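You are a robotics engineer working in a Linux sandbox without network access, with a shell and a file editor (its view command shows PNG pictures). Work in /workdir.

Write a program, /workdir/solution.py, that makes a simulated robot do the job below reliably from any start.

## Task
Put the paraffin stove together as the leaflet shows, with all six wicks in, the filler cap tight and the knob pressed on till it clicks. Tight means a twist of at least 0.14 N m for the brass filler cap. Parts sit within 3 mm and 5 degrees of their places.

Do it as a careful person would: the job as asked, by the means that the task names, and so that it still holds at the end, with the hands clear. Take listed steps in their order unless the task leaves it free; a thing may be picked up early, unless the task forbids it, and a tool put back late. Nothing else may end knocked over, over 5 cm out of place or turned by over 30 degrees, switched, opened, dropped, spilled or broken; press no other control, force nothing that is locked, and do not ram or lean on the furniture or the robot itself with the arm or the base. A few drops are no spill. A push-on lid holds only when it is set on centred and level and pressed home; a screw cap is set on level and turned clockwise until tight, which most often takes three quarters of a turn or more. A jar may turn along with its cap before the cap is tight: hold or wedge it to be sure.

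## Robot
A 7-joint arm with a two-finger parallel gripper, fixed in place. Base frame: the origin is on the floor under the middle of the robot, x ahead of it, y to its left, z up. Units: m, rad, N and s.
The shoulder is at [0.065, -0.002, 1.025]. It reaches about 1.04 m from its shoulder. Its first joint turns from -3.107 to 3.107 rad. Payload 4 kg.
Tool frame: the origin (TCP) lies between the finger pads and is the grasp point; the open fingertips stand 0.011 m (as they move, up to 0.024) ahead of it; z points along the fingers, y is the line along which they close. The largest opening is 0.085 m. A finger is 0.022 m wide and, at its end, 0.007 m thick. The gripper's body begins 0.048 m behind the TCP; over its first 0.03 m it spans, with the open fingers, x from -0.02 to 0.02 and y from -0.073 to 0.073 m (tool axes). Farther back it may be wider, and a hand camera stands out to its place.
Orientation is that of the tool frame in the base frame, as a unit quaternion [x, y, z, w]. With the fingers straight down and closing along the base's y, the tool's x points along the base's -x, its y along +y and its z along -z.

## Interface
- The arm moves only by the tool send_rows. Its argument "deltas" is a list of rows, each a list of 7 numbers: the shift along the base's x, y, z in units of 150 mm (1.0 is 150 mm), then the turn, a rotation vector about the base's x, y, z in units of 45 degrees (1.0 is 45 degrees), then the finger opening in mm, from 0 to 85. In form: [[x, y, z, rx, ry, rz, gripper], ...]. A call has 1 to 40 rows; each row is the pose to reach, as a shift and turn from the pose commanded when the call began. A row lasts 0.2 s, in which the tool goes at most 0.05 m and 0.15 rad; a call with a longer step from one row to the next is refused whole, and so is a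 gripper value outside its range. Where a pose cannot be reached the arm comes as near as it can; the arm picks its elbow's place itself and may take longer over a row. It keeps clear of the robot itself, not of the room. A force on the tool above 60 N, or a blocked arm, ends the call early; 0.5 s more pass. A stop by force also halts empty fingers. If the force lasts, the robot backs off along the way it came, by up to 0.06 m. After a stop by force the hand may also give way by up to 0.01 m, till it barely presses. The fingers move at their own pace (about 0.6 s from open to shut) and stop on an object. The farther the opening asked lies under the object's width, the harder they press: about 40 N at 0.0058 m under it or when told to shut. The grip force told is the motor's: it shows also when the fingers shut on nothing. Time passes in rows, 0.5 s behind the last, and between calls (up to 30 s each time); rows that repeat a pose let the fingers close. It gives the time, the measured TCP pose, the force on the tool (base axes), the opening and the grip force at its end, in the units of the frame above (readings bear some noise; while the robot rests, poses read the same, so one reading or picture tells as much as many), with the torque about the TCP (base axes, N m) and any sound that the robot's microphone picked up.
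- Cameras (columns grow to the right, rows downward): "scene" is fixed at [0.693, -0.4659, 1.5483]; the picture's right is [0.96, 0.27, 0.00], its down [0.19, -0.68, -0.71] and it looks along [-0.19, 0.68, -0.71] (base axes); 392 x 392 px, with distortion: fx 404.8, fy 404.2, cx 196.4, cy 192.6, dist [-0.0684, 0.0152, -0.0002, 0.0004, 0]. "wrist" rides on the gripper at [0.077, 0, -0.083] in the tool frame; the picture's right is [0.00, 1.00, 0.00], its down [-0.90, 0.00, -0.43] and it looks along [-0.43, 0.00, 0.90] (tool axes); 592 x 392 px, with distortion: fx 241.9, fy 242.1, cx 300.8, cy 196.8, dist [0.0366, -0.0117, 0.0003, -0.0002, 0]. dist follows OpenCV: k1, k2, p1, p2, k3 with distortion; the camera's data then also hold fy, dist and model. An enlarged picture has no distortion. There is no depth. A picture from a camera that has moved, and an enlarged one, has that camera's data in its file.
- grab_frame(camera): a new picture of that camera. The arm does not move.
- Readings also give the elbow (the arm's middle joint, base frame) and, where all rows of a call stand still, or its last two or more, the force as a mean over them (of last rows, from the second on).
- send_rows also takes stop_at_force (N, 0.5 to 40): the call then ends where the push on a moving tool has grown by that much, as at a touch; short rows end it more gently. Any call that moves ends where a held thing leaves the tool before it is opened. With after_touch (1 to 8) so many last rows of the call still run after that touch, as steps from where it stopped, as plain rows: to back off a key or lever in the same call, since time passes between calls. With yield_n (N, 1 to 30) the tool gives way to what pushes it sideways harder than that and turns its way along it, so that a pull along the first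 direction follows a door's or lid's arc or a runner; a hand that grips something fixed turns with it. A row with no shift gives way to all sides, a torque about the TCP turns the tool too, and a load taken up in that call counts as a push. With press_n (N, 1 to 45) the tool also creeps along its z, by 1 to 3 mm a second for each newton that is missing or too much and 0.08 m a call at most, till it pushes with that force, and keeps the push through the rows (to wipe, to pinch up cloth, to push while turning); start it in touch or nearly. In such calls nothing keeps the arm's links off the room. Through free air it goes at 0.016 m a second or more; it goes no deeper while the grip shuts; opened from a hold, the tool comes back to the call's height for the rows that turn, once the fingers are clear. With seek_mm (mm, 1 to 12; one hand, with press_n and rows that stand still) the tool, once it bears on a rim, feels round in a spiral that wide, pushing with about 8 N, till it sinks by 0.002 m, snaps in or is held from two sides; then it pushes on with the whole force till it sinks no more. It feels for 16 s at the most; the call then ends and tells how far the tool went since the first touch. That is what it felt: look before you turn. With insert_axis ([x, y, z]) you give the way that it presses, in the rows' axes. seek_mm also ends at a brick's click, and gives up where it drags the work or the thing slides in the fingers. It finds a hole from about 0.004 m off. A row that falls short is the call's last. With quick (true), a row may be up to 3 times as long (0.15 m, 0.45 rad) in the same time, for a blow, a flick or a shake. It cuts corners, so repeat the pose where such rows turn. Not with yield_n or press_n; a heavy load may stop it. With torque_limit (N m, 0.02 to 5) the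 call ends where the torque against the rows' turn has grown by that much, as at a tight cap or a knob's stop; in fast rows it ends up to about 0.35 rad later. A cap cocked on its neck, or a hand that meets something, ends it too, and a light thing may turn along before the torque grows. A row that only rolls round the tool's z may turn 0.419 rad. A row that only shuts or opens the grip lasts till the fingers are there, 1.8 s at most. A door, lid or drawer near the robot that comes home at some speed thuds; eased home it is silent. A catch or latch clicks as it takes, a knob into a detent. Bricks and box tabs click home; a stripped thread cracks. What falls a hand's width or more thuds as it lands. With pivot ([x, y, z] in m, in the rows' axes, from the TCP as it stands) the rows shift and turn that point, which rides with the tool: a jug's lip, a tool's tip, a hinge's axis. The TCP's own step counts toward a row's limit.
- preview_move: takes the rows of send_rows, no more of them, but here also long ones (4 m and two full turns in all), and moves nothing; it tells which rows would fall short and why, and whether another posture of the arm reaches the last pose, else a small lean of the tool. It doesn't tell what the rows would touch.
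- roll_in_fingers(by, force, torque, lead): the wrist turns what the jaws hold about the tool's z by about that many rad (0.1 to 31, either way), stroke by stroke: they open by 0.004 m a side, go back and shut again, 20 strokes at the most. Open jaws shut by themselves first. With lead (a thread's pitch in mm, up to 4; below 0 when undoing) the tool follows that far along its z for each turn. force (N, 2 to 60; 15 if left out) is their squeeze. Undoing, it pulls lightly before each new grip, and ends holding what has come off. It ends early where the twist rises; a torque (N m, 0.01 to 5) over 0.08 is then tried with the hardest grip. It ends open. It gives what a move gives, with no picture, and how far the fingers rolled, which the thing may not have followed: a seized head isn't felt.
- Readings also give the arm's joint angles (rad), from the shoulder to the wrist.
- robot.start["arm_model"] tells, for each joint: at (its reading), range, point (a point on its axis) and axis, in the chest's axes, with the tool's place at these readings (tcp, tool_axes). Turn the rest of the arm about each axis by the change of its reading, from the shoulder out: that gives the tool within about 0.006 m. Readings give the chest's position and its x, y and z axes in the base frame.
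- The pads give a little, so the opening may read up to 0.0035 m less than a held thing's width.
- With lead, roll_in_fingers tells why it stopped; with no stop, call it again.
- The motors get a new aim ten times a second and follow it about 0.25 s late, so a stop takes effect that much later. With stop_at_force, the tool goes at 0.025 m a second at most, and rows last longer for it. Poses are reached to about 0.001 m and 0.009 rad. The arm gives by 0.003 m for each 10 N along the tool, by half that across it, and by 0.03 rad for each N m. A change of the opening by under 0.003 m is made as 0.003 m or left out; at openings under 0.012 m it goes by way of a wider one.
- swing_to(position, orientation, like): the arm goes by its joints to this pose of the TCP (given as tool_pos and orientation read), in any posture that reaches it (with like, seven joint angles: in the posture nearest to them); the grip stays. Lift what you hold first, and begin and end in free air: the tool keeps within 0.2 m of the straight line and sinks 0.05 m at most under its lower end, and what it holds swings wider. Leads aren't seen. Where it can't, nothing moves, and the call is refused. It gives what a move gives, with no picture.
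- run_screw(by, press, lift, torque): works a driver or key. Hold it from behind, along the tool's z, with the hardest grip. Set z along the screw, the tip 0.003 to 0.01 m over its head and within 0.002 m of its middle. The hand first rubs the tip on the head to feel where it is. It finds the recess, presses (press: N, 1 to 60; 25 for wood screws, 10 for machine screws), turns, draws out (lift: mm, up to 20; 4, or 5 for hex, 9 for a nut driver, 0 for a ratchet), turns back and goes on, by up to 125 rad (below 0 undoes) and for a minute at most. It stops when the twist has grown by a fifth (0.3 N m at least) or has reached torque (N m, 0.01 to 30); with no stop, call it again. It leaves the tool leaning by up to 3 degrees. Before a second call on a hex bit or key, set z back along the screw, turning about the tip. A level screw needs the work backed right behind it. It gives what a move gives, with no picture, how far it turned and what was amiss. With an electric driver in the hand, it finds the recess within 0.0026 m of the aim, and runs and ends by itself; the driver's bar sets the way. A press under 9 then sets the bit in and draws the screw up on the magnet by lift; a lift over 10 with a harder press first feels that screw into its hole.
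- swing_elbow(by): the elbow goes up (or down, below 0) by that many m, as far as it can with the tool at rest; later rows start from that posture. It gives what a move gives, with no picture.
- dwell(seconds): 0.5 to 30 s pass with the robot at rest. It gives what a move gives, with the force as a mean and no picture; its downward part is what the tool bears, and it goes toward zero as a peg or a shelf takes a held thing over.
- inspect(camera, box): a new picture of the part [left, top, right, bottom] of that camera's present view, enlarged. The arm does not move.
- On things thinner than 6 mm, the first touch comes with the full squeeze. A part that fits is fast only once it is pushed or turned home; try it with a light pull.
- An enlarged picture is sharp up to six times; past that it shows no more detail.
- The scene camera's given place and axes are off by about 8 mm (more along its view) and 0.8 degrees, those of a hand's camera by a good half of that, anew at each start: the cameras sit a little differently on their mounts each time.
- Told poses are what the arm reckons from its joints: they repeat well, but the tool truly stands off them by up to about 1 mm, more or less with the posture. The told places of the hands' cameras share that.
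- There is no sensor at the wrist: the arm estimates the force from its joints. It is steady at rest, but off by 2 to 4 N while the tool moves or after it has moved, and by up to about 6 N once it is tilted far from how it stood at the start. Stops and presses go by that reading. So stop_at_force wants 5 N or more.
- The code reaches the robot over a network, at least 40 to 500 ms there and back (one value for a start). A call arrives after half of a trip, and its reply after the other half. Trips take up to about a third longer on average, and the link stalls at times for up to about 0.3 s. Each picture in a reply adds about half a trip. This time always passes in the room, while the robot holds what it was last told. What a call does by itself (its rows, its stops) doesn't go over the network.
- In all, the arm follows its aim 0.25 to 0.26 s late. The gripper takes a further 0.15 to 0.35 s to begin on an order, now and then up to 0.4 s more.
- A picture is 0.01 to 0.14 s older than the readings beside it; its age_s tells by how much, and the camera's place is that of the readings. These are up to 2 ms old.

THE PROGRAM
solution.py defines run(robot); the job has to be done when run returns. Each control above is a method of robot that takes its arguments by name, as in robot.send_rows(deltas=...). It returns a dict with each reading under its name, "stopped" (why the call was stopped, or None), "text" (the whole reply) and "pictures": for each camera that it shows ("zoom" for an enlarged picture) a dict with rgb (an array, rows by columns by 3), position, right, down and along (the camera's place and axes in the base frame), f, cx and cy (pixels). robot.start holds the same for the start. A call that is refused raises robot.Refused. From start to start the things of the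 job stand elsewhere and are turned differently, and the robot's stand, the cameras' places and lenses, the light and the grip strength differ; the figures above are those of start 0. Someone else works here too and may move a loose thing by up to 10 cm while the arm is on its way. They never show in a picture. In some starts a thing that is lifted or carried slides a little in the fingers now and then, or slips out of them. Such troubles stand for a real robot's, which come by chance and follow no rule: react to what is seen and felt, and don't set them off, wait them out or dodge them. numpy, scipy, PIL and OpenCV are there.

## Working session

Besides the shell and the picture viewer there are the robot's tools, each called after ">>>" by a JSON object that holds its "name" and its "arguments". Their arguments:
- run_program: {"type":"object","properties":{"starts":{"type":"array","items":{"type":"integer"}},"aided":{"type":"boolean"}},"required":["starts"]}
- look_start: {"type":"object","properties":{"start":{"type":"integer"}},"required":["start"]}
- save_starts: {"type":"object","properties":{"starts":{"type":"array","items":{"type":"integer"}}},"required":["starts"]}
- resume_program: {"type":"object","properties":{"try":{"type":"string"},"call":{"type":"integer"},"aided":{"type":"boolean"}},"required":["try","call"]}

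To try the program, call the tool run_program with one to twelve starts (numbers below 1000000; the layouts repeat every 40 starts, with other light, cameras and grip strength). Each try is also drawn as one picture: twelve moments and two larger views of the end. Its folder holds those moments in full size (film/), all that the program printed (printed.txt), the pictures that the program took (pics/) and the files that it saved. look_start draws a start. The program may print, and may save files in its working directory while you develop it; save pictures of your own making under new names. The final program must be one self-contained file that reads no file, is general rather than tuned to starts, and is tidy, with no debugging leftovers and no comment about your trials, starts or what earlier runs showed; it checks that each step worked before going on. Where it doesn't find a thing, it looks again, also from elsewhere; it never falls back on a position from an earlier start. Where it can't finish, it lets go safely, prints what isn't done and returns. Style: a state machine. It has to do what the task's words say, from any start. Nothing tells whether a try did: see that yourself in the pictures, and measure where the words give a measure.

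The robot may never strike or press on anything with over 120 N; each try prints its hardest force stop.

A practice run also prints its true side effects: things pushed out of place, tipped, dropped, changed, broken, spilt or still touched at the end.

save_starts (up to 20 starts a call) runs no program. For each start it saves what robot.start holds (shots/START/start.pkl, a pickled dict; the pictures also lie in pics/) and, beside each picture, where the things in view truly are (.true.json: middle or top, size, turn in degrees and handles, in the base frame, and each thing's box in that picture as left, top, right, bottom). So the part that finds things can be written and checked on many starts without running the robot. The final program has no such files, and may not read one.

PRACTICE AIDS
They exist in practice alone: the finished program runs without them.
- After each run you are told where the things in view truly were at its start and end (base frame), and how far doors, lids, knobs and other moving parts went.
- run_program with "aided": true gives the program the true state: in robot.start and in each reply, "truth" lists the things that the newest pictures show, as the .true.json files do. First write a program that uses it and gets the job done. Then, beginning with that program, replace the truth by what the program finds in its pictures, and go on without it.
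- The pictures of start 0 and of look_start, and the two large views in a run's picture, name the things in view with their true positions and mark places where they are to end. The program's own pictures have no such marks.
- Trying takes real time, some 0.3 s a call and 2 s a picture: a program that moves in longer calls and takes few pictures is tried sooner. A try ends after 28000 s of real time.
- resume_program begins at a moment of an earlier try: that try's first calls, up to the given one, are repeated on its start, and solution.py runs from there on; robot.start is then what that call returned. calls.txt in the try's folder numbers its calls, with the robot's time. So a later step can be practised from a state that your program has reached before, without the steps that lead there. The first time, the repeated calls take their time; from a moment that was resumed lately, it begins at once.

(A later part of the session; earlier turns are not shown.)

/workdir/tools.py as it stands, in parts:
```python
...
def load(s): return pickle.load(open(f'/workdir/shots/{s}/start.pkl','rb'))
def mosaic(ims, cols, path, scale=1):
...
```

```bash
cd /workdir && ls && ls src exp runs && cat src/a_head.py src/b_geom.py && cat tools.py mk.sh
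```

```text
exp
mk.sh
pics
runs
shots
solution.py
src
start0
tmp
tools.py
exp:
arm1.py
base0.py
e2.py
e3.py
m1.py
m2.py
m3.py
phys.py
vis0.py

runs:
002_start1
003_start0
004_start0
005_start0
006_start9
007_start9
008_start9
009_start9
010_start9
011_start9
012_start0

src:
a_head.py
b_geom.py
import cv2
import numpy as np
from scipy import ndimage
from scipy.optimize import least_squares
from scipy.spatial.transform import Rotation

MM = 0.001
UP = np.array([0.0, 0.0, 1.0])
SHOULDER = np.array([0.065, -0.002, 1.025])


# ---------------------------------------------------------------- geometry

def unit(v):
    v = np.asarray(v, float)
    return v / np.maximum(np.linalg.norm(v, axis=-1, keepdims=True), 1e-12)


def turn(rotvec):
    return Rotation.from_rotvec(rotvec).as_matrix()


def rotvec_of(matrix):
    return Rotation.from_matrix(matrix).as_rotvec()


def wrap(angle, period=2 * np.pi):
    return (angle + period / 2) % period - period / 2


def ray_at(angle):
    """Level unit vector with that compass angle."""
    return np.array([np.cos(angle), np.sin(angle), 0.0])


def angle_of(v):
    return float(np.arctan2(v[1], v[0]))


def flat_distance(a, b):
    return float(np.hypot(a[0] - b[0], a[1] - b[1]))


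def at_height(p, z):
    return np.array([p[0], p[1], z], float)


def turn_between(a, b):
    """The shortest turn that takes direction a to direction b."""
    a, b = unit(a), unit(b)
    axis = np.cross(a, b)
    return turn(unit(axis) * np.arctan2(np.linalg.norm(axis), a @ b))


def hand_down(heading, pitch=0.0):
    """Fingers down with the camera toward heading; pitch swings the fingers toward the camera's side."""
    c, s = np.cos(heading), np.sin(heading)
    return np.array([[c, s, 0], [s, -c, 0], [0, 0, -1.0]]) @ turn([0, pitch, 0])


def heading_of(axes):
    return angle_of(axes[:, 1]) + np.pi / 2


def azimuth_of(p):
    return angle_of(np.asarray(p) - SHOULDER)
import pickle, json, numpy as np, cv2
from PIL import Image
def load(s): return pickle.load(open(f'/workdir/shots/{s}/start.pkl','rb'))
def mosaic(ims, cols, path, scale=1):
    h=max(i.shape[0] for i in ims); w=max(i.shape[1] for i in ims)
    rows=(len(ims)+cols-1)//cols
    M=np.zeros((rows*h,cols*w,3),np.uint8)
    for k,i in enumerate(ims):
        if i.ndim==2: i=np.dstack([i]*3)
        M[(k//cols)*h:(k//cols)*h+i.shape[0],(k%cols)*w:(k%cols)*w+i.shape[1]]=i
    if scale!=1: M=cv2.resize(M,None,fx=scale,fy=scale,interpolation=cv2.INTER_CUBIC if scale>1 else cv2.INTER_AREA)
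    Image.fromarray(M).save(path)
import glob
def pics(run, kind='zoom'):
    out=[]
    for f in sorted(glob.glob(f'/workdir/runs/{run}/pics/*_{kind}.png')):
        d=json.load(open(f[:-4]+'.json')); d['rgb']=np.array(Image.open(f).convert('RGB')); d['file']=f
        out.append(d)
    return out
#!/bin/bash
cd /workdir; cat src/a_head.py src/b_geom.py exp/arm1.py "$@" > solution.py
```

```bash
cd /workdir && cat exp/arm1.py exp/phys.py exp/vis0.py exp/e3.py
```

```text
import pickle
CAMERA_AT = np.array([0.077, 0.0, -0.083])
CAMERA_AXIS = np.array([-0.4301, 0.0, 0.9029])
CAM_M=np.array([[0,1,0],[-.9029,0,-.4301],[-.4301,0,.9029]])
class Arm:
    def __init__(s, robot):
        s.robot = robot; s.grip=85.; s.verbose=False
        s.take(robot.start); s.aim_p,s.aim_R=s.p.copy(),s.R.copy()
    def take(s,r):
        s.reply=r
        s.p=np.array(r['tool_pos']); s.R=Rotation.from_quat(r['orientation']).as_matrix(); s.q=np.array(r['joint angles'])
        s.force=np.array(r['wrist_force']); s.width=r['gripper_width']
        return r
    def stretch(s,p,R): return np.linalg.norm(np.asarray(p)-0.31*R[:,2]-SHOULDER)
    def extra(s):
        return [l for l in s.reply['text'].split('\n') if l.split(':')[0] not in ('clock','tool_pos','orientation','wrist_force','moment','gripper_width','grasp_force','joint angles','elbow','chest position','chest axes','mean force')]
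    def top(s,p,R,z):
        while z>p[2] and s.stretch(at_height(p,z),R)>0.72: z-=0.005
        return at_height(p,max(z,p[2]))
    def send(s,poses,**kw):
        rows=[[*((p-s.aim_p)/0.15),*(rotvec_of(R@s.aim_R.T)/(np.pi/4)),s.grip] for p,R in poses]
        r=s.take(s.robot.send_rows(deltas=[[float(a) for a in row] for row in rows],**kw))
        s.aim_p,s.aim_R=poses[-1]; s.short=False
        if r['stopped'] or kw.get('press_n') or "out of reach" in r["text"]:
            s.aim_p,s.aim_R=s.p.copy(),s.R.copy(); s.short=True
            if s.verbose: print('STOP',r['stopped'],s.q,s.extra())
        return r
    def move(s,p,R=None,step=0.04,hold=1,**kw):
        p=np.array(p,float); R=s.aim_R if R is None else R
        h0=heading_of(s.aim_R); dh=wrap(heading_of(R)-h0)
        j=s.q[6]+dh-wrap(azimuth_of(p)-azimuth_of(s.aim_p))
        if abs(j)>3.1: dh-=2*np.pi*np.sign(j)
        L0=hand_down(h0).T@s.aim_R; w=rotvec_of(L0.T@hand_down(h0+dh).T@R); p0=s.aim_p
        n=int(max(1,np.ceil(np.linalg.norm(p-p0)/step),np.ceil((abs(dh)+np.linalg.norm(w))/0.14)))
        poses=[(p0+(p-p0)*t,hand_down(h0+dh*t)@L0@turn(w*t)) for t in np.arange(1,n+1)/n]+[(p,R)]*hold
        m=40 if abs(dh)<2.8 else 20
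        for i in range(0,len(poses),m):
            r=s.send(poses[i:i+m],**kw)
            if s.short: break
        if s.verbose: print('go',np.round(p,4),'err',np.round((s.p-p)*1e3,1),np.round(rotvec_of(s.R@R.T)*1e3,1),np.round(s.q,2),s.force,s.width,r['grasp_force'],r['clock'])
        return r
    def settle(s,p,R):
        dp=p-s.p; dR=R@s.R.T
        r=s.send([(s.aim_p+dp,dR@s.aim_R)])
        if s.verbose: print('  settle',np.round((s.p-p)*1e3,1),np.round(rotvec_of(s.R@R.T)*1e3,1),s.force)
    def home(s,p,R):
        az=azimuth_of(p)
        s.take(s.robot.swing_to(position=list(map(float,p)),orientation=list(map(float,Rotation.from_matrix(R).as_quat())),like=[float(az),0.3,0,1.4,0,1.3,float(wrap(heading_of(R)-az))]))
        s.aim_p,s.aim_R=np.array(p,float),R
        if s.verbose: print('swing',s.p,s.q,s.reply['clock'])
    def fingers(s,g,hold=1):
        s.grip=g; r=s.send([(s.aim_p,s.aim_R)]*hold)
        if s.verbose: print('grip',g,s.width,r['grasp_force'],s.force,r['clock'])
    def zoom(s,X,half):
        q=CAM_M@s.R.T@(np.array(X)-s.p-s.R@CAMERA_AT)
        u,v=300.8+241.9*q[0]/q[2],196.8+241.9*q[1]/q[2]
        h=max(half/q[2]*241.9,33)
        box=[int(max(0,u-h*1.5)),int(max(0,v-h)),int(min(592,u+h*1.5)),int(min(392,v+h))]
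        return s.robot.inspect(camera='wrist',box=box)['pictures']['zoom']
    def lookpose(s,X,rel,dist,pitch):
        R=hand_down(azimuth_of(X)+np.radians(rel),np.radians(pitch))
        return np.array(X)-R@CAMERA_AXIS*dist-R@CAMERA_AT,R
TZ=.7405; TC=np.array([.51368,.35767,TZ]); YAW=np.radians(-45.06); rad=np.radians
def tankp(r,a,z): return TC+r*MM*ray_at(YAW+rad(a))+UP*z*MM
def tip(w): return np.sqrt(.0575**2-(.037-(.0854-w)/2)**2)-.033
def tcp_for(point,R,w,low):
    """TCP such that the pad's centre line passes over point's xy near the tip, lowest corner at z=low"""
    t=tip(w); z=low+t*-R[2,2]+.011*abs(R[2,0])
    return np.array([*(point[:2]-(R[:,2]*(t-.009))[:2]),z])
def truth(a,name,near=None):
    r=a.robot.grab_frame(camera='scene'); T=[t for t in r['truth'] if name in t['name']]
    r=a.robot.grab_frame(camera='wrist'); T+=[t for t in r['truth'] if name in t['name']]
    if near is not None: T=sorted(T,key=lambda t:flat_distance(t['centre'],near))
    print('   TRUTH',name,[(t['centre'],t['yaw'],t['tilt'],t['foot_top_z']) for t in T[:1]])
def say(a,tag): print(tag,'z %.1f'%((a.p[2]-TZ)*1e3),'aim %.1f'%((a.aim_p[2]-TZ)*1e3),'F',a.force,a.reply['moment'],'w',a.width,a.reply['grasp_force'],[e[:40] for e in a.extra() if 'joints allow' not in e])
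def go(a,p,R,z=.97):
    a.move(a.top(a.aim_p,a.aim_R,z)); a.move(a.top(p,R,z),R); a.move(p,R)
def pick(a,point,R,w,low,open_mm,close_mm=0,lift=.05,z=.97):
    p=tcp_for(point,R,w,low); a.grip=open_mm
    go(a,p+UP*.05,R,z); a.zoom(point,.04); a.move(p,R,step=.012); a.fingers(close_mm); say(a,'gripped')
    off=a.R.T@(point-a.p)
    a.move(p+UP*lift,R,step=.012); say(a,'lifted'); a.zoom(a.p+a.R@off,.04)
    return off
def sync(a): a.aim_p,a.aim_R=a.p.copy(),a.R.copy()
def lower(a,p,R,limit=5,tag='',step=.003):
    a.move(p,R,step=step,stop_at_force=limit); say(a,tag+' lowered, target z %.1f'%((p[2]-TZ)*1e3))
def leave(a,g,dz=.05):
    a.fingers(g); a.move(a.aim_p+UP*dz,step=.01); sync(a)
import sys; sys.path.insert(0,'/workdir')
exec(open('/workdir/src/a_head.py').read()); exec(open('/workdir/src/b_geom.py').read())
from tools import *
class V:
    mount=np.zeros(7)
    def __init__(s,d):
        s.rgb=d['rgb']; s.f=d['f']; s.c=np.array([d['cx'],d['cy']]); s.C0=np.array(d['position']); 
        u,_,vt=np.linalg.svd(np.array([d['right'],d['down'],d['along']])); s.M0=u@vt
        im=cv2.GaussianBlur(s.rgb.astype(np.float32),(0,0),1.0)
        s.ch={'R':im[...,0],'G':im[...,1],'L':im.mean(2),'green':(im[...,1]-im[...,0])/(im.sum(2)+30)*400,'warm':(im[...,0]-im[...,2])/(im.sum(2)+30)*400}
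    def pose(s,m=None):
        m=V.mount if m is None else m
        return s.C0+s.M0.T@m[:3], turn(m[3:6])@s.M0, s.f*(1+m[6])
    def project(s,P,m=None):
        C,M,f=s.pose(m); q=(P-C)@M.T
        return q[...,:2]/q[...,2:]*f+s.c, q[...,2]/f
def circ(c,r,n=40):
    a=np.arange(n)*2*np.pi/n; N=np.c_[np.cos(a),np.sin(a),0*a]
    return c+r*N,N,np.c_[-N[:,1],N[:,0],0*a]
def match(v,P,N,T,ch,pol,w,m=None):
    uv,sc=v.project(P,m); t=unit(v.project(P+T*1e-4,m)[0]-uv); n=np.c_[t[:,1],-t[:,0]]
    n*=np.sign(((v.project(P+N*1e-4,m)[0]-uv)*n).sum(1))[:,None]
    wp=max(w/np.median(sc),2); k=np.arange(-wp-1,wp+1.01,0.5)
    S=uv[:,None]+k[None,:,None]*n[:,None]
    I=cv2.remap(v.ch[ch],S[...,0].astype(np.float32),S[...,1].astype(np.float32),cv2.INTER_LINEAR)
    g=(I[:,4:]-I[:,:-4])/2; g=g*pol if pol else abs(g); k=k[2:-2]
    j=np.clip((g*np.exp(-.5*(k/wp)**2)).argmax(1),1,len(k)-2); i=np.arange(len(j))
    for _ in range(3):
        j=np.clip(j+(g[i,j+1]>g[i,j]).astype(int)-(g[i,j-1]>g[i,j]),1,len(k)-2)
    a,b,c=g[i,j-1],g[i,j],g[i,j+1]
    off=k[j]+0.5*np.clip(0.5*(a-c)/np.minimum(a-2*b+c,-1e-6),-1,1)
    h,wd=v.rgb.shape[:2]
    ok=(b>1.5)&(b>=a)&(b>=c)&(S[...,0].min(1)>1)&(S[...,0].max(1)<wd-2)&(S[...,1].min(1)>1)&(S[...,1].max(1)<h-2)
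    return uv+off[:,None]*n,n,ok*np.minimum(b/5,1)*sc
def fit(views,model,x,widths,mount=False,prior=None):
    x=np.array(x,float); nx=len(x)
    if mount: x=np.r_[x,V.mount]
    for w in widths:
        m=x[nx:] if mount else None
        ms=[[match(v,*c,w,m) for c in model(x[:nx])] for v in views]
        ms=[[np.concatenate(a) for a in zip(*mv)] for mv in ms]
        def res(x):
            P=np.concatenate([c[0] for c in model(x[:nx])]); out=[]
            for v,(e,n,wt) in zip(views,ms):
                uv,sc=v.project(P,x[nx:] if mount else None)
                out.append((((uv-e)*n).sum(1)*wt)[wt>0])
            if prior: out.append(prior(x))
            return np.concatenate(out)
        r=least_squares(res,x,loss='cauchy',f_scale=w/4,x_scale=1e-3,max_nfev=15); x=r.x
    if mount: V.mount=x[nx:]
    return x[:nx],np.median(abs(r.fun))*1e3
def draw(v,cs,s=1):
    im=cv2.resize(v.rgb,None,fx=s,fy=s,interpolation=cv2.INTER_CUBIC)
    for c in cs:
        for u in v.project(c[0])[0]:
            cv2.circle(im,tuple(int(a) for a in np.round((u+.5)*s-.5)),1,(255,0,255),-1)
    return im
def profile(views,c,r0,r1,z0,z1,px=700,table=0.74):
    res=max(r1-r0,z1-z0)/px
    rs=np.arange(r0,r1,res); zs=np.arange(z1,z0,-res); Rr,Z=np.meshgrid(rs,zs); acc=np.zeros(Rr.shape); cnt=acc+1e-3
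    for v in views:
        L=np.log(cv2.GaussianBlur(v.rgb.astype(np.float32),(0,0),1.2)+12)
        gx=cv2.Sobel(L,-1,1,0)/8; gy=cv2.Sobel(L,-1,0,1)/8
        m=(gx**2+gy**2).sum(2); G=np.dstack([(gx*gx).sum(2),(gx*gy).sum(2),(gy*gy).sum(2)])/(m+0.02**2)[...,None]*np.minimum(np.sqrt(m)/0.06,1)[...,None]
        nm=np.sqrt(m); G=G*np.clip((nm/(cv2.GaussianBlur(nm,(0,0),2.5)+1e-4)-.8)*2,0,1.5)[...,None]
        for a in np.arange(24)*np.pi/12:
            P=np.dstack([c[0]+Rr*np.cos(a),c[1]+Rr*np.sin(a),Z+table]); uv,_=v.project(P)
            t=v.project(P[::8,::8]+1e-4*ray_at(a+np.pi/2))[0]-uv[::8,::8]; t=cv2.resize(unit(t),Rr.shape[::-1])
            g=cv2.remap(G.astype(np.float32),uv[...,0].astype(np.float32),uv[...,1].astype(np.float32),cv2.INTER_LINEAR)
            nx,ny=t[...,1],-t[...,0]
            acc+=np.maximum(0,(g[...,0]-g[...,2])*(nx*nx-ny*ny)+4*g[...,1]*nx*ny); cnt+=1
    A=acc/cnt; A=np.clip(A/A.max(),0,1)
    im=cv2.applyColorMap((A*255).astype(np.uint8),cv2.COLORMAP_INFERNO)[...,::-1].copy()
    pk=(A==ndimage.maximum_filter(A,int(0.0012/res)|1))&(A>.42)
    out=sorted([(round(rs[j]*1e3,1),round(zs[i]*1e3,1),round(A[i,j],2)) for i,j in zip(*np.nonzero(pk))],key=lambda a:-a[2])[:14]
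    print([tuple(float(b) for b in a) for a in sorted(out)])
    for r in np.arange(np.ceil(r0/.005)*.005,r1,.005): cv2.putText(im,'%d'%round(r*1e3),(int((r-r0)/res),im.shape[0]-3),0,.4,(0,255,0)); cv2.line(im,(int((r-r0)/res),im.shape[0]-20),(int((r-r0)/res),im.shape[0]),(0,255,0))
    for z in np.arange(np.ceil(z0/.005)*.005,z1,.005): cv2.putText(im,'-%d'%round(z*1e3),(0,int((z1-z)/res)+4),0,.4,(0,255,0))
    return im
def run(robot):
    a=Arm(robot); S=[]
    a.move(at_height(a.p,1.15)); a.home([0.4,0.25,1.15],hand_down(.6,.3))
    sc=robot.start['pictures']['scene']
    P=np.array([.5,.05,.98]); d=unit(P-UP*-.06-sc['position']); h=angle_of(d)
    for hd,g in ((h-np.pi/2,85),(h-np.pi/2,10),(h,85),(h,40),(h,5)):
        R=hand_down(hd)
        side=unit(np.cross(UP,d)); R=turn(side*.6)@R if True else R
        a.grip=g; a.move(P,R); a.fingers(g)
        q=np.array([sc['right'],sc['down'],sc['along']])@(P-R[:,2]*.07-sc['position']); u,v=q[:2]/q[2]*sc['f']+[sc['cx'],sc['cy']]
        z=robot.inspect(camera='scene',box=[int(max(0,u-75)),int(max(0,v-75)),int(u+75),int(v+75)])['pictures']['zoom']
        S.append(dict(tag='scene',p=a.p,R=a.R,w=a.width,**z))
        z=robot.inspect(camera='wrist',box=[0,0,592,392])['pictures']['zoom']
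        S.append(dict(tag='wrist',p=a.p,R=a.R,w=a.width,**z))
    a.move([.5,.3,1.05],hand_down(rad(42),rad(25)))
    a.move([.57,.36,.97],hand_down(rad(42),rad(80)))
    for box in ([100,0,500,330],[290,170,420,290],[180,170,310,290]):
        z=robot.inspect(camera='wrist',box=box)['pictures']['zoom']; S.append(dict(tag='leaf',p=a.p,R=a.R,w=a.width,**z))
    a.move([.5,.3,1.15],hand_down(rad(42),rad(25)))
    z=robot.inspect(camera='wrist',box=[0,0,592,392])['pictures']['zoom']; S.append(dict(tag='leaf',p=a.p,R=a.R,w=a.width,**z))
    pickle.dump(S,open('shots.pkl','wb'))
```

```bash
cd /workdir && python -c "
from tools import *
S=pickle.load(open('runs/012_start0/shots.pkl','rb'))
for s in S: print(s['tag'],s['rgb'].shape,s['w'],s['f'])
mosaic([s['rgb'] for s in S if s['tag']=='leaf'],2,'tmp/m.png',1.3)
mosaic([s['rgb'] for s in S if s['tag']=='scene'],3,'tmp/m2.png',1.2)
mosaic([s['rgb'] for s in S if s['tag']=='wrist'],3,'tmp/m3.png',1)
"
```

```text
scene (392, 392, 3) 0.0852 1048.6
wrist (393, 592, 3) 0.0852 246.9
scene (392, 392, 3) 0.0105 1048.6
wrist (393, 592, 3) 0.0105 246.9
scene (392, 392, 3) 0.0852 1048.6
wrist (393, 592, 3) 0.0852 246.9
scene (392, 392, 3) 0.0396 1048.6
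wrist (393, 592, 3) 0.0396 246.9
scene (392, 392, 3) 0.0057 1048.6
wrist (393, 592, 3) 0.0057 246.9
leaf (393, 592, 3) 0.0057 292.2
leaf (393, 592, 3) 0.0057 795.2
leaf (393, 592, 3) 0.0057 795.2
leaf (393, 592, 3) 0.0057 246.9
```

View /workdir/tmp/m.png

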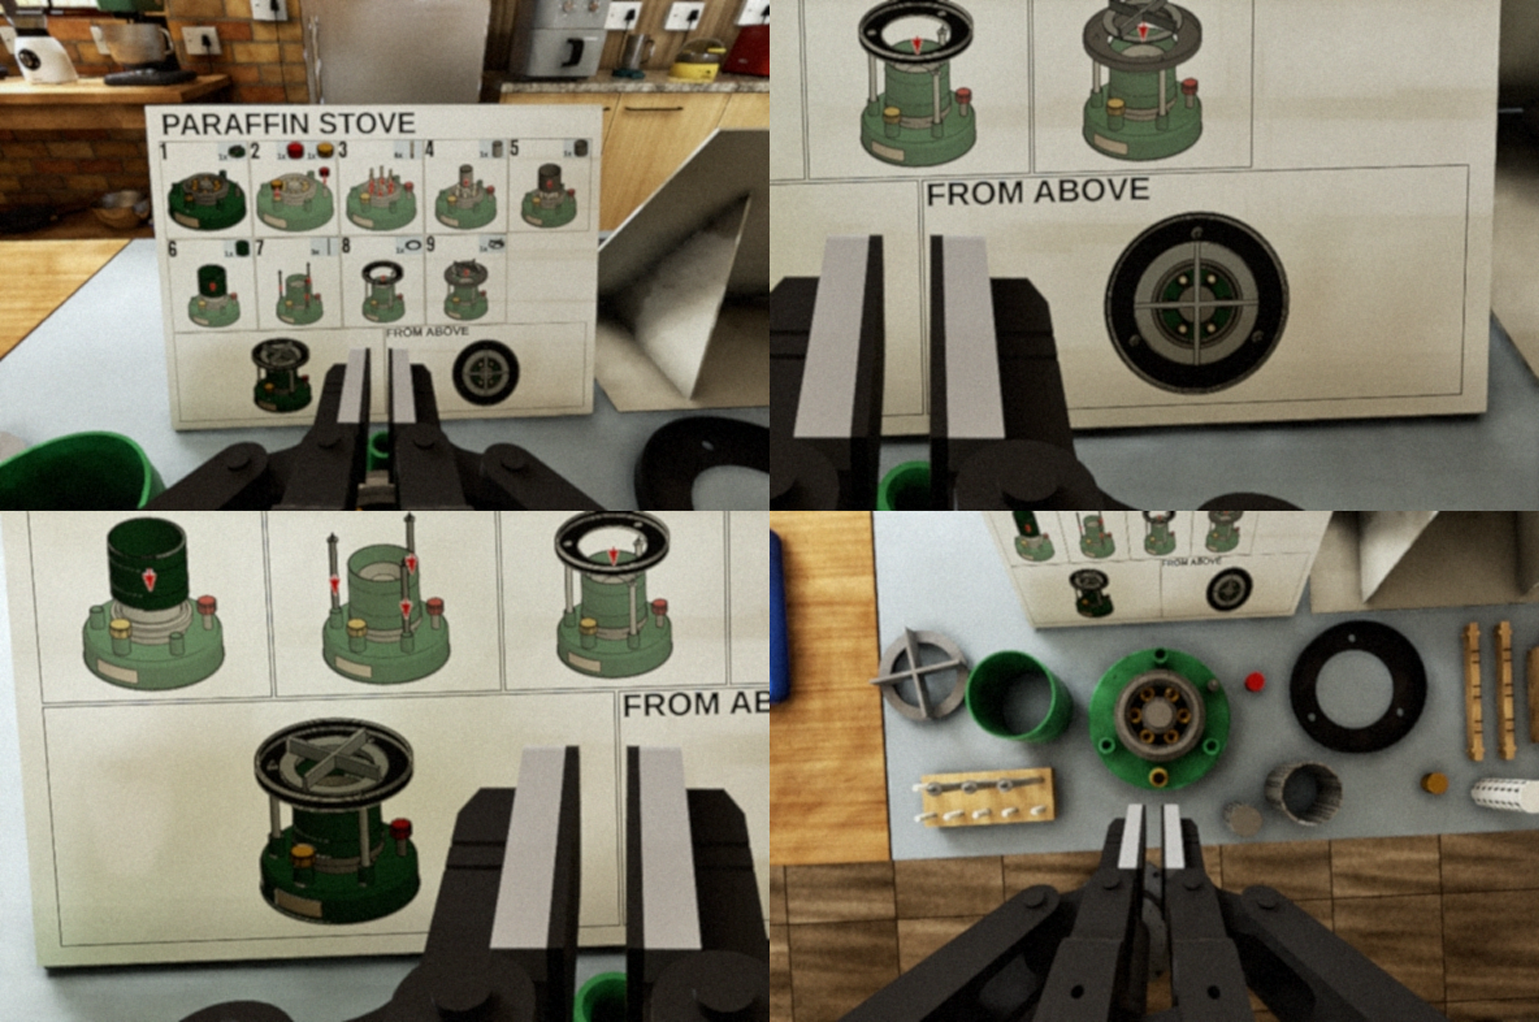

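View /workdir/tmp/m2.png

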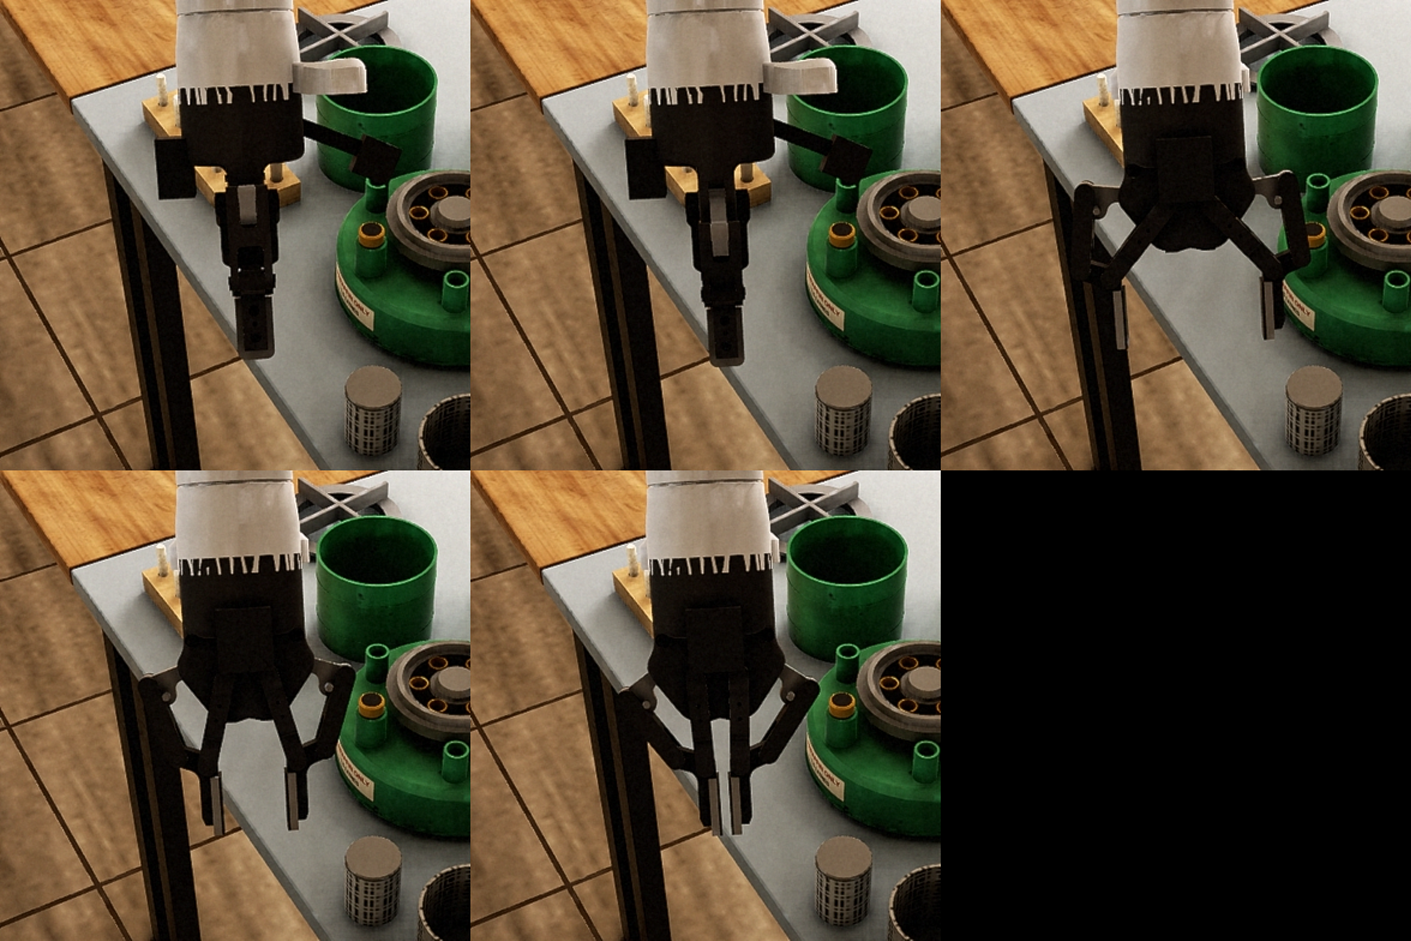

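View /workdir/tmp/m3.png

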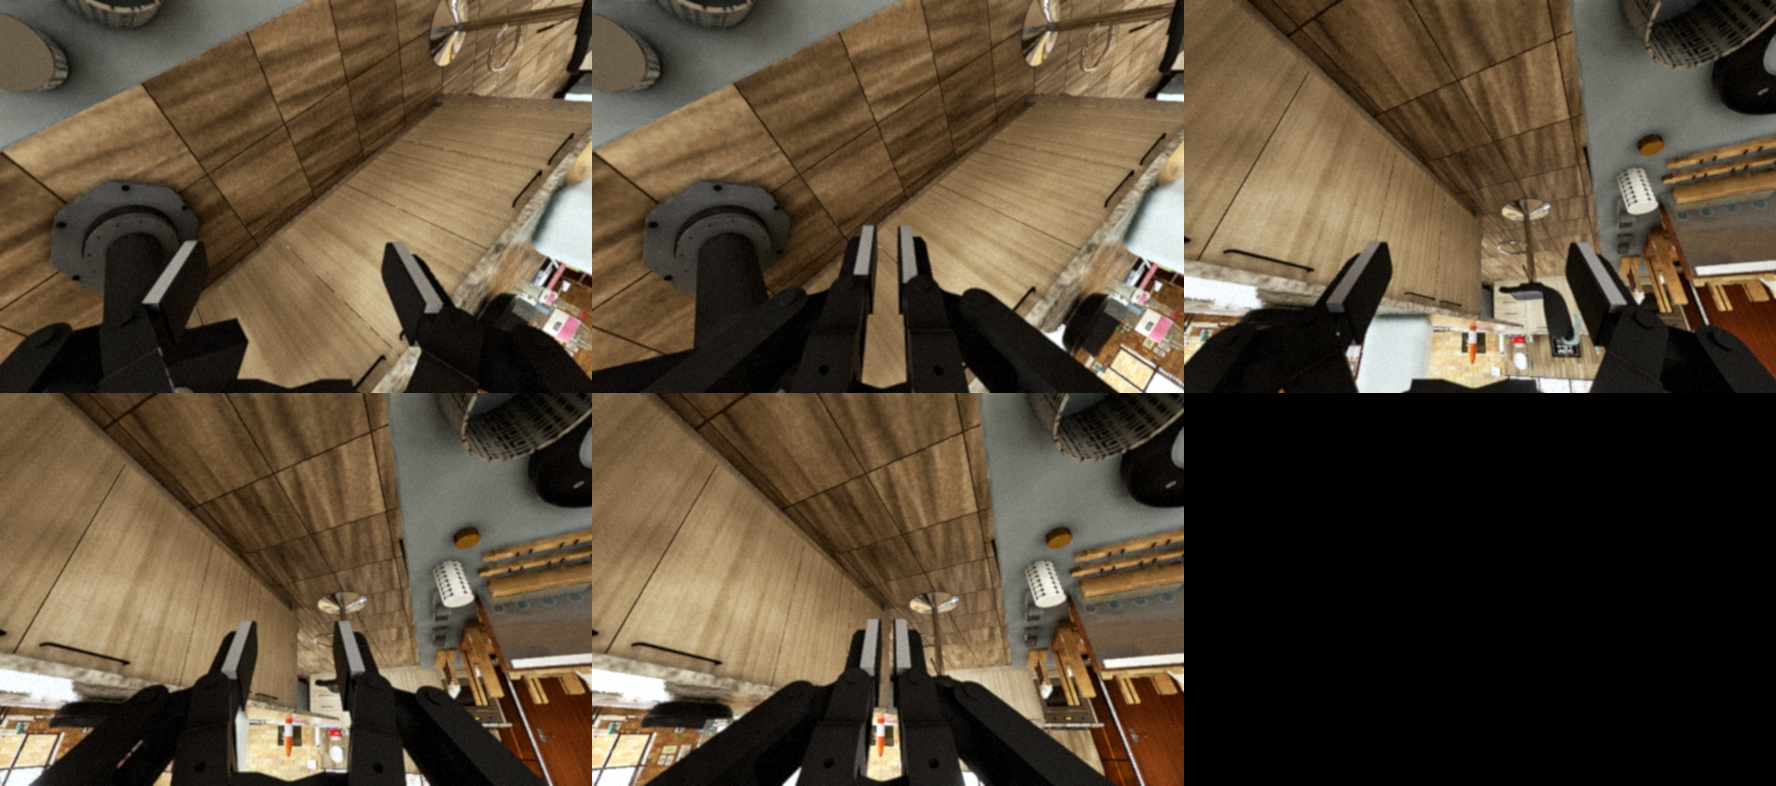

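```bash
cd /workdir
ls shots/0 shots/0/pics; python -c "
import json,glob
for f in glob.glob('shots/0/**/*.true.json',recursive=True):
    d=json.load(open(f)); print(f,type(d))
    for t in (d if isinstance(d,list) else d.get('things',d)): print(t)
" | cut -c1-330
```

```text
shots/0:
pics
start.pkl

shots/0/pics:
000_scene.json
000_scene.png
000_scene.true.json
000_wrist.json
000_wrist.png
000_wrist.true.json
shots/0/pics/000_wrist.true.json <class 'dict'>
{'name': 'stove tank', 'centre': [0.576, 0.366, 0.79], 'size': [0.208, 0.208, 0.1], 'yaw': -48.0, 'tilt': 0, 'foot_top_z': [0.74, 0.84], 'box': [219, 283, 330, 385]}
{'name': 'cotton wick', 'centre': [0.235, 0.527, 0.772], 'size': [0.01, 0.01, 0.054], 'yaw': -44.0, 'tilt': 0, 'foot_top_z': [0.745, 0.799], 'box': [378, 163, 393, 179]}
{'name': 'cotton wick', 'centre': [0.265, 0.498, 0.772], 'size': [0.01, 0.01, 0.054], 'yaw': -44.0, 'tilt': 0, 'foot_top_z': [0.745, 0.799], 'box': [354, 183, 367, 200]}
{'name': 'cotton wick', 'centre': [0.295, 0.468, 0.772], 'size': [0.01, 0.01, 0.054], 'yaw': -44.0, 'tilt': 0, 'foot_top_z': [0.745, 0.799], 'box': [333, 202, 343, 219]}
{'name': 'cotton wick', 'centre': [0.325, 0.439, 0.772], 'size': [0.01, 0.01, 0.054], 'yaw': -44.0, 'tilt': 0, 'foot_top_z': [0.745, 0.799], 'box': [313, 219, 321, 238]}
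{'name': 'cotton wick', 'centre': [0.355, 0.41, 0.772], 'size': [0.01, 0.01, 0.054], 'yaw': -44.0, 'tilt': 0, 'foot_top_z': [0.745, 0.799], 'box': [294, 235, 301, 254]}
{'name': 'cotton wick', 'centre': [0.265, 0.558, 0.772], 'size': [0.01, 0.01, 0.054], 'yaw': -44.0, 'tilt': 0, 'foot_top_z': [0.745, 0.799], 'box': [396, 184, 413, 201]}
{'name': 'stove leg', 'centre': [0.326, 0.5, 0.818], 'size': [0.018, 0.018, 0.147], 'yaw': -44.0, 'tilt': 0, 'foot_top_z': [0.745, 0.892], 'box': [351, 219, 383, 286]}
{'name': 'stove leg', 'centre': [0.356, 0.47, 0.818], 'size': [0.018, 0.018, 0.147], 'yaw': -44.0, 'tilt': 0, 'foot_top_z': [0.745, 0.892], 'box': [331, 235, 355, 306]}
{'name': 'stove leg', 'centre': [0.386, 0.441, 0.818], 'size': [0.018, 0.018, 0.147], 'yaw': -44.0, 'tilt': 0, 'foot_top_z': [0.745, 0.892], 'box': [313, 250, 329, 324]}
{'name': 'inner burner sleeve', 'centre': [0.55, 0.174, 0.77], 'size': [0.046, 0.046, 0.06], 'yaw': -64.0, 'tilt': 0, 'foot_top_z': [0.74, 0.8], 'box': [167, 314, 193, 348]}
{'name': 'outer burner sleeve', 'centre': [0.641, 0.137, 0.775], 'size': [0.089, 0.089, 0.07], 'yaw': -44.0, 'tilt': 0, 'foot_top_z': [0.74, 0.81], 'box': [164, 331, 194, 386]}
{'name': 'green chimney', 'centre': [0.463, 0.529, 0.787], 'size': [0.118, 0.118, 0.095], 'yaw': -43.0, 'tilt': 0, 'foot_top_z': [0.74, 0.835], 'box': [330, 254, 407, 350]}
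{'name': 'black top ring', 'centre': [0.828, 0.17, 0.748], 'size': [0.21, 0.207, 0.017], 'yaw': -44.0, 'tilt': 0, 'foot_top_z': [0.74, 0.757], 'box': [175, 364, 236, 396]}
{'name': 'pan support', 'centre': [0.38, 0.693, 0.755], 'size': [0.142, 0.142, 0.031], 'yaw': 145.0, 'tilt': 0, 'foot_top_z': [0.74, 0.771], 'box': [421, 209, 514, 283]}
{'name': 'brass filler cap', 'centre': [0.799, -0.022, 0.748], 'size': [0.032, 0.032, 0.017], 'yaw': 68.0, 'tilt': 0, 'foot_top_z': [0.74, 0.757]}
shots/0/pics/000_scene.true.json <class 'dict'>
{'name': 'stove tank', 'centre': [0.576, 0.366, 0.79], 'size': [0.208, 0.208, 0.1], 'yaw': -48.0, 'tilt': 0, 'foot_top_z': [0.74, 0.84], 'box': [202, 141, 279, 205]}
{'name': 'cotton wick', 'centre': [0.235, 0.527, 0.772], 'size': [0.01, 0.01, 0.054], 'yaw': -44.0, 'tilt': 0, 'foot_top_z': [0.745, 0.799], 'box': [145, 111, 150, 122]}
{'name': 'cotton wick', 'centre': [0.265, 0.498, 0.772], 'size': [0.01, 0.01, 0.054], 'yaw': -44.0, 'tilt': 0, 'foot_top_z': [0.745, 0.799], 'box': [150, 118, 155, 129]}
{'name': 'cotton wick', 'centre': [0.295, 0.468, 0.772], 'size': [0.01, 0.01, 0.054], 'yaw': -44.0, 'tilt': 0, 'foot_top_z': [0.745, 0.799], 'box': [156, 125, 161, 136]}
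{'name': 'cotton wick', 'centre': [0.325, 0.439, 0.772], 'size': [0.01, 0.01, 0.054], 'yaw': -44.0, 'tilt': 0, 'foot_top_z': [0.745, 0.799], 'box': [162, 132, 167, 142]}
{'name': 'cotton wick', 'centre': [0.355, 0.41, 0.772], 'size': [0.01, 0.01, 0.054], 'yaw': -44.0, 'tilt': 0, 'foot_top_z': [0.745, 0.799], 'box': [169, 139, 173, 151]}
{'name': 'cotton wick', 'centre': [0.265, 0.558, 0.772], 'size': [0.01, 0.01, 0.054], 'yaw': -44.0, 'tilt': 0, 'foot_top_z': [0.745, 0.799], 'box': [158, 107, 162, 118]}
{'name': 'stove leg', 'centre': [0.326, 0.5, 0.818], 'size': [0.018, 0.018, 0.147], 'yaw': -44.0, 'tilt': 0, 'foot_top_z': [0.745, 0.892], 'box': [167, 96, 173, 131]}
{'name': 'stove leg', 'centre': [0.356, 0.47, 0.818], 'size': [0.018, 0.018, 0.147], 'yaw': -44.0, 'tilt': 0, 'foot_top_z': [0.745, 0.892], 'box': [173, 103, 179, 138]}
{'name': 'stove leg', 'centre': [0.386, 0.441, 0.818], 'size': [0.018, 0.018, 0.147], 'yaw': -44.0, 'tilt': 0, 'foot_top_z': [0.745, 0.892], 'box': [179, 109, 186, 146]}
{'name': 'inner burner sleeve', 'centre': [0.55, 0.174, 0.77], 'size': [0.046, 0.046, 0.06], 'yaw': -64.0, 'tilt': 0, 'foot_top_z': [0.74, 0.8], 'box': [206, 205, 225, 233]}
{'name': 'outer burner sleeve', 'centre': [0.641, 0.137, 0.775], 'size': [0.089, 0.089, 0.07], 'yaw': -44.0, 'tilt': 0, 'foot_top_z': [0.74, 0.81], 'box': [228, 213, 268, 261]}
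{'name': 'green chimney', 'centre': [0.463, 0.529, 0.787], 'size': [0.118, 0.118, 0.095], 'yaw': -43.0, 'tilt': 0, 'foot_top_z': [0.74, 0.835], 'box': [196, 102, 236, 149]}
{'name': 'black top ring', 'centre': [0.828, 0.17, 0.748], 'size': [0.21, 0.207, 0.017], 'yaw': -44.0, 'tilt': 0, 'foot_top_z': [0.74, 0.757], 'box': [281, 214, 370, 289]}
{'name': 'pan support', 'centre': [0.38, 0.693, 0.755], 'size': [0.142, 0.142, 0.031], 'yaw': 145.0, 'tilt': 0, 'foot_top_z': [0.74, 0.771], 'box': [184, 90, 225, 115]}
{'name': 'brass filler cap', 'centre': [0.799, -0.022, 0.748], 'size': [0.032, 0.032, 0.017], 'yaw': 68.0, 'tilt': 0, 'foot_top_z': [0.74, 0.757], 'box': [296, 308, 313, 326]}
```

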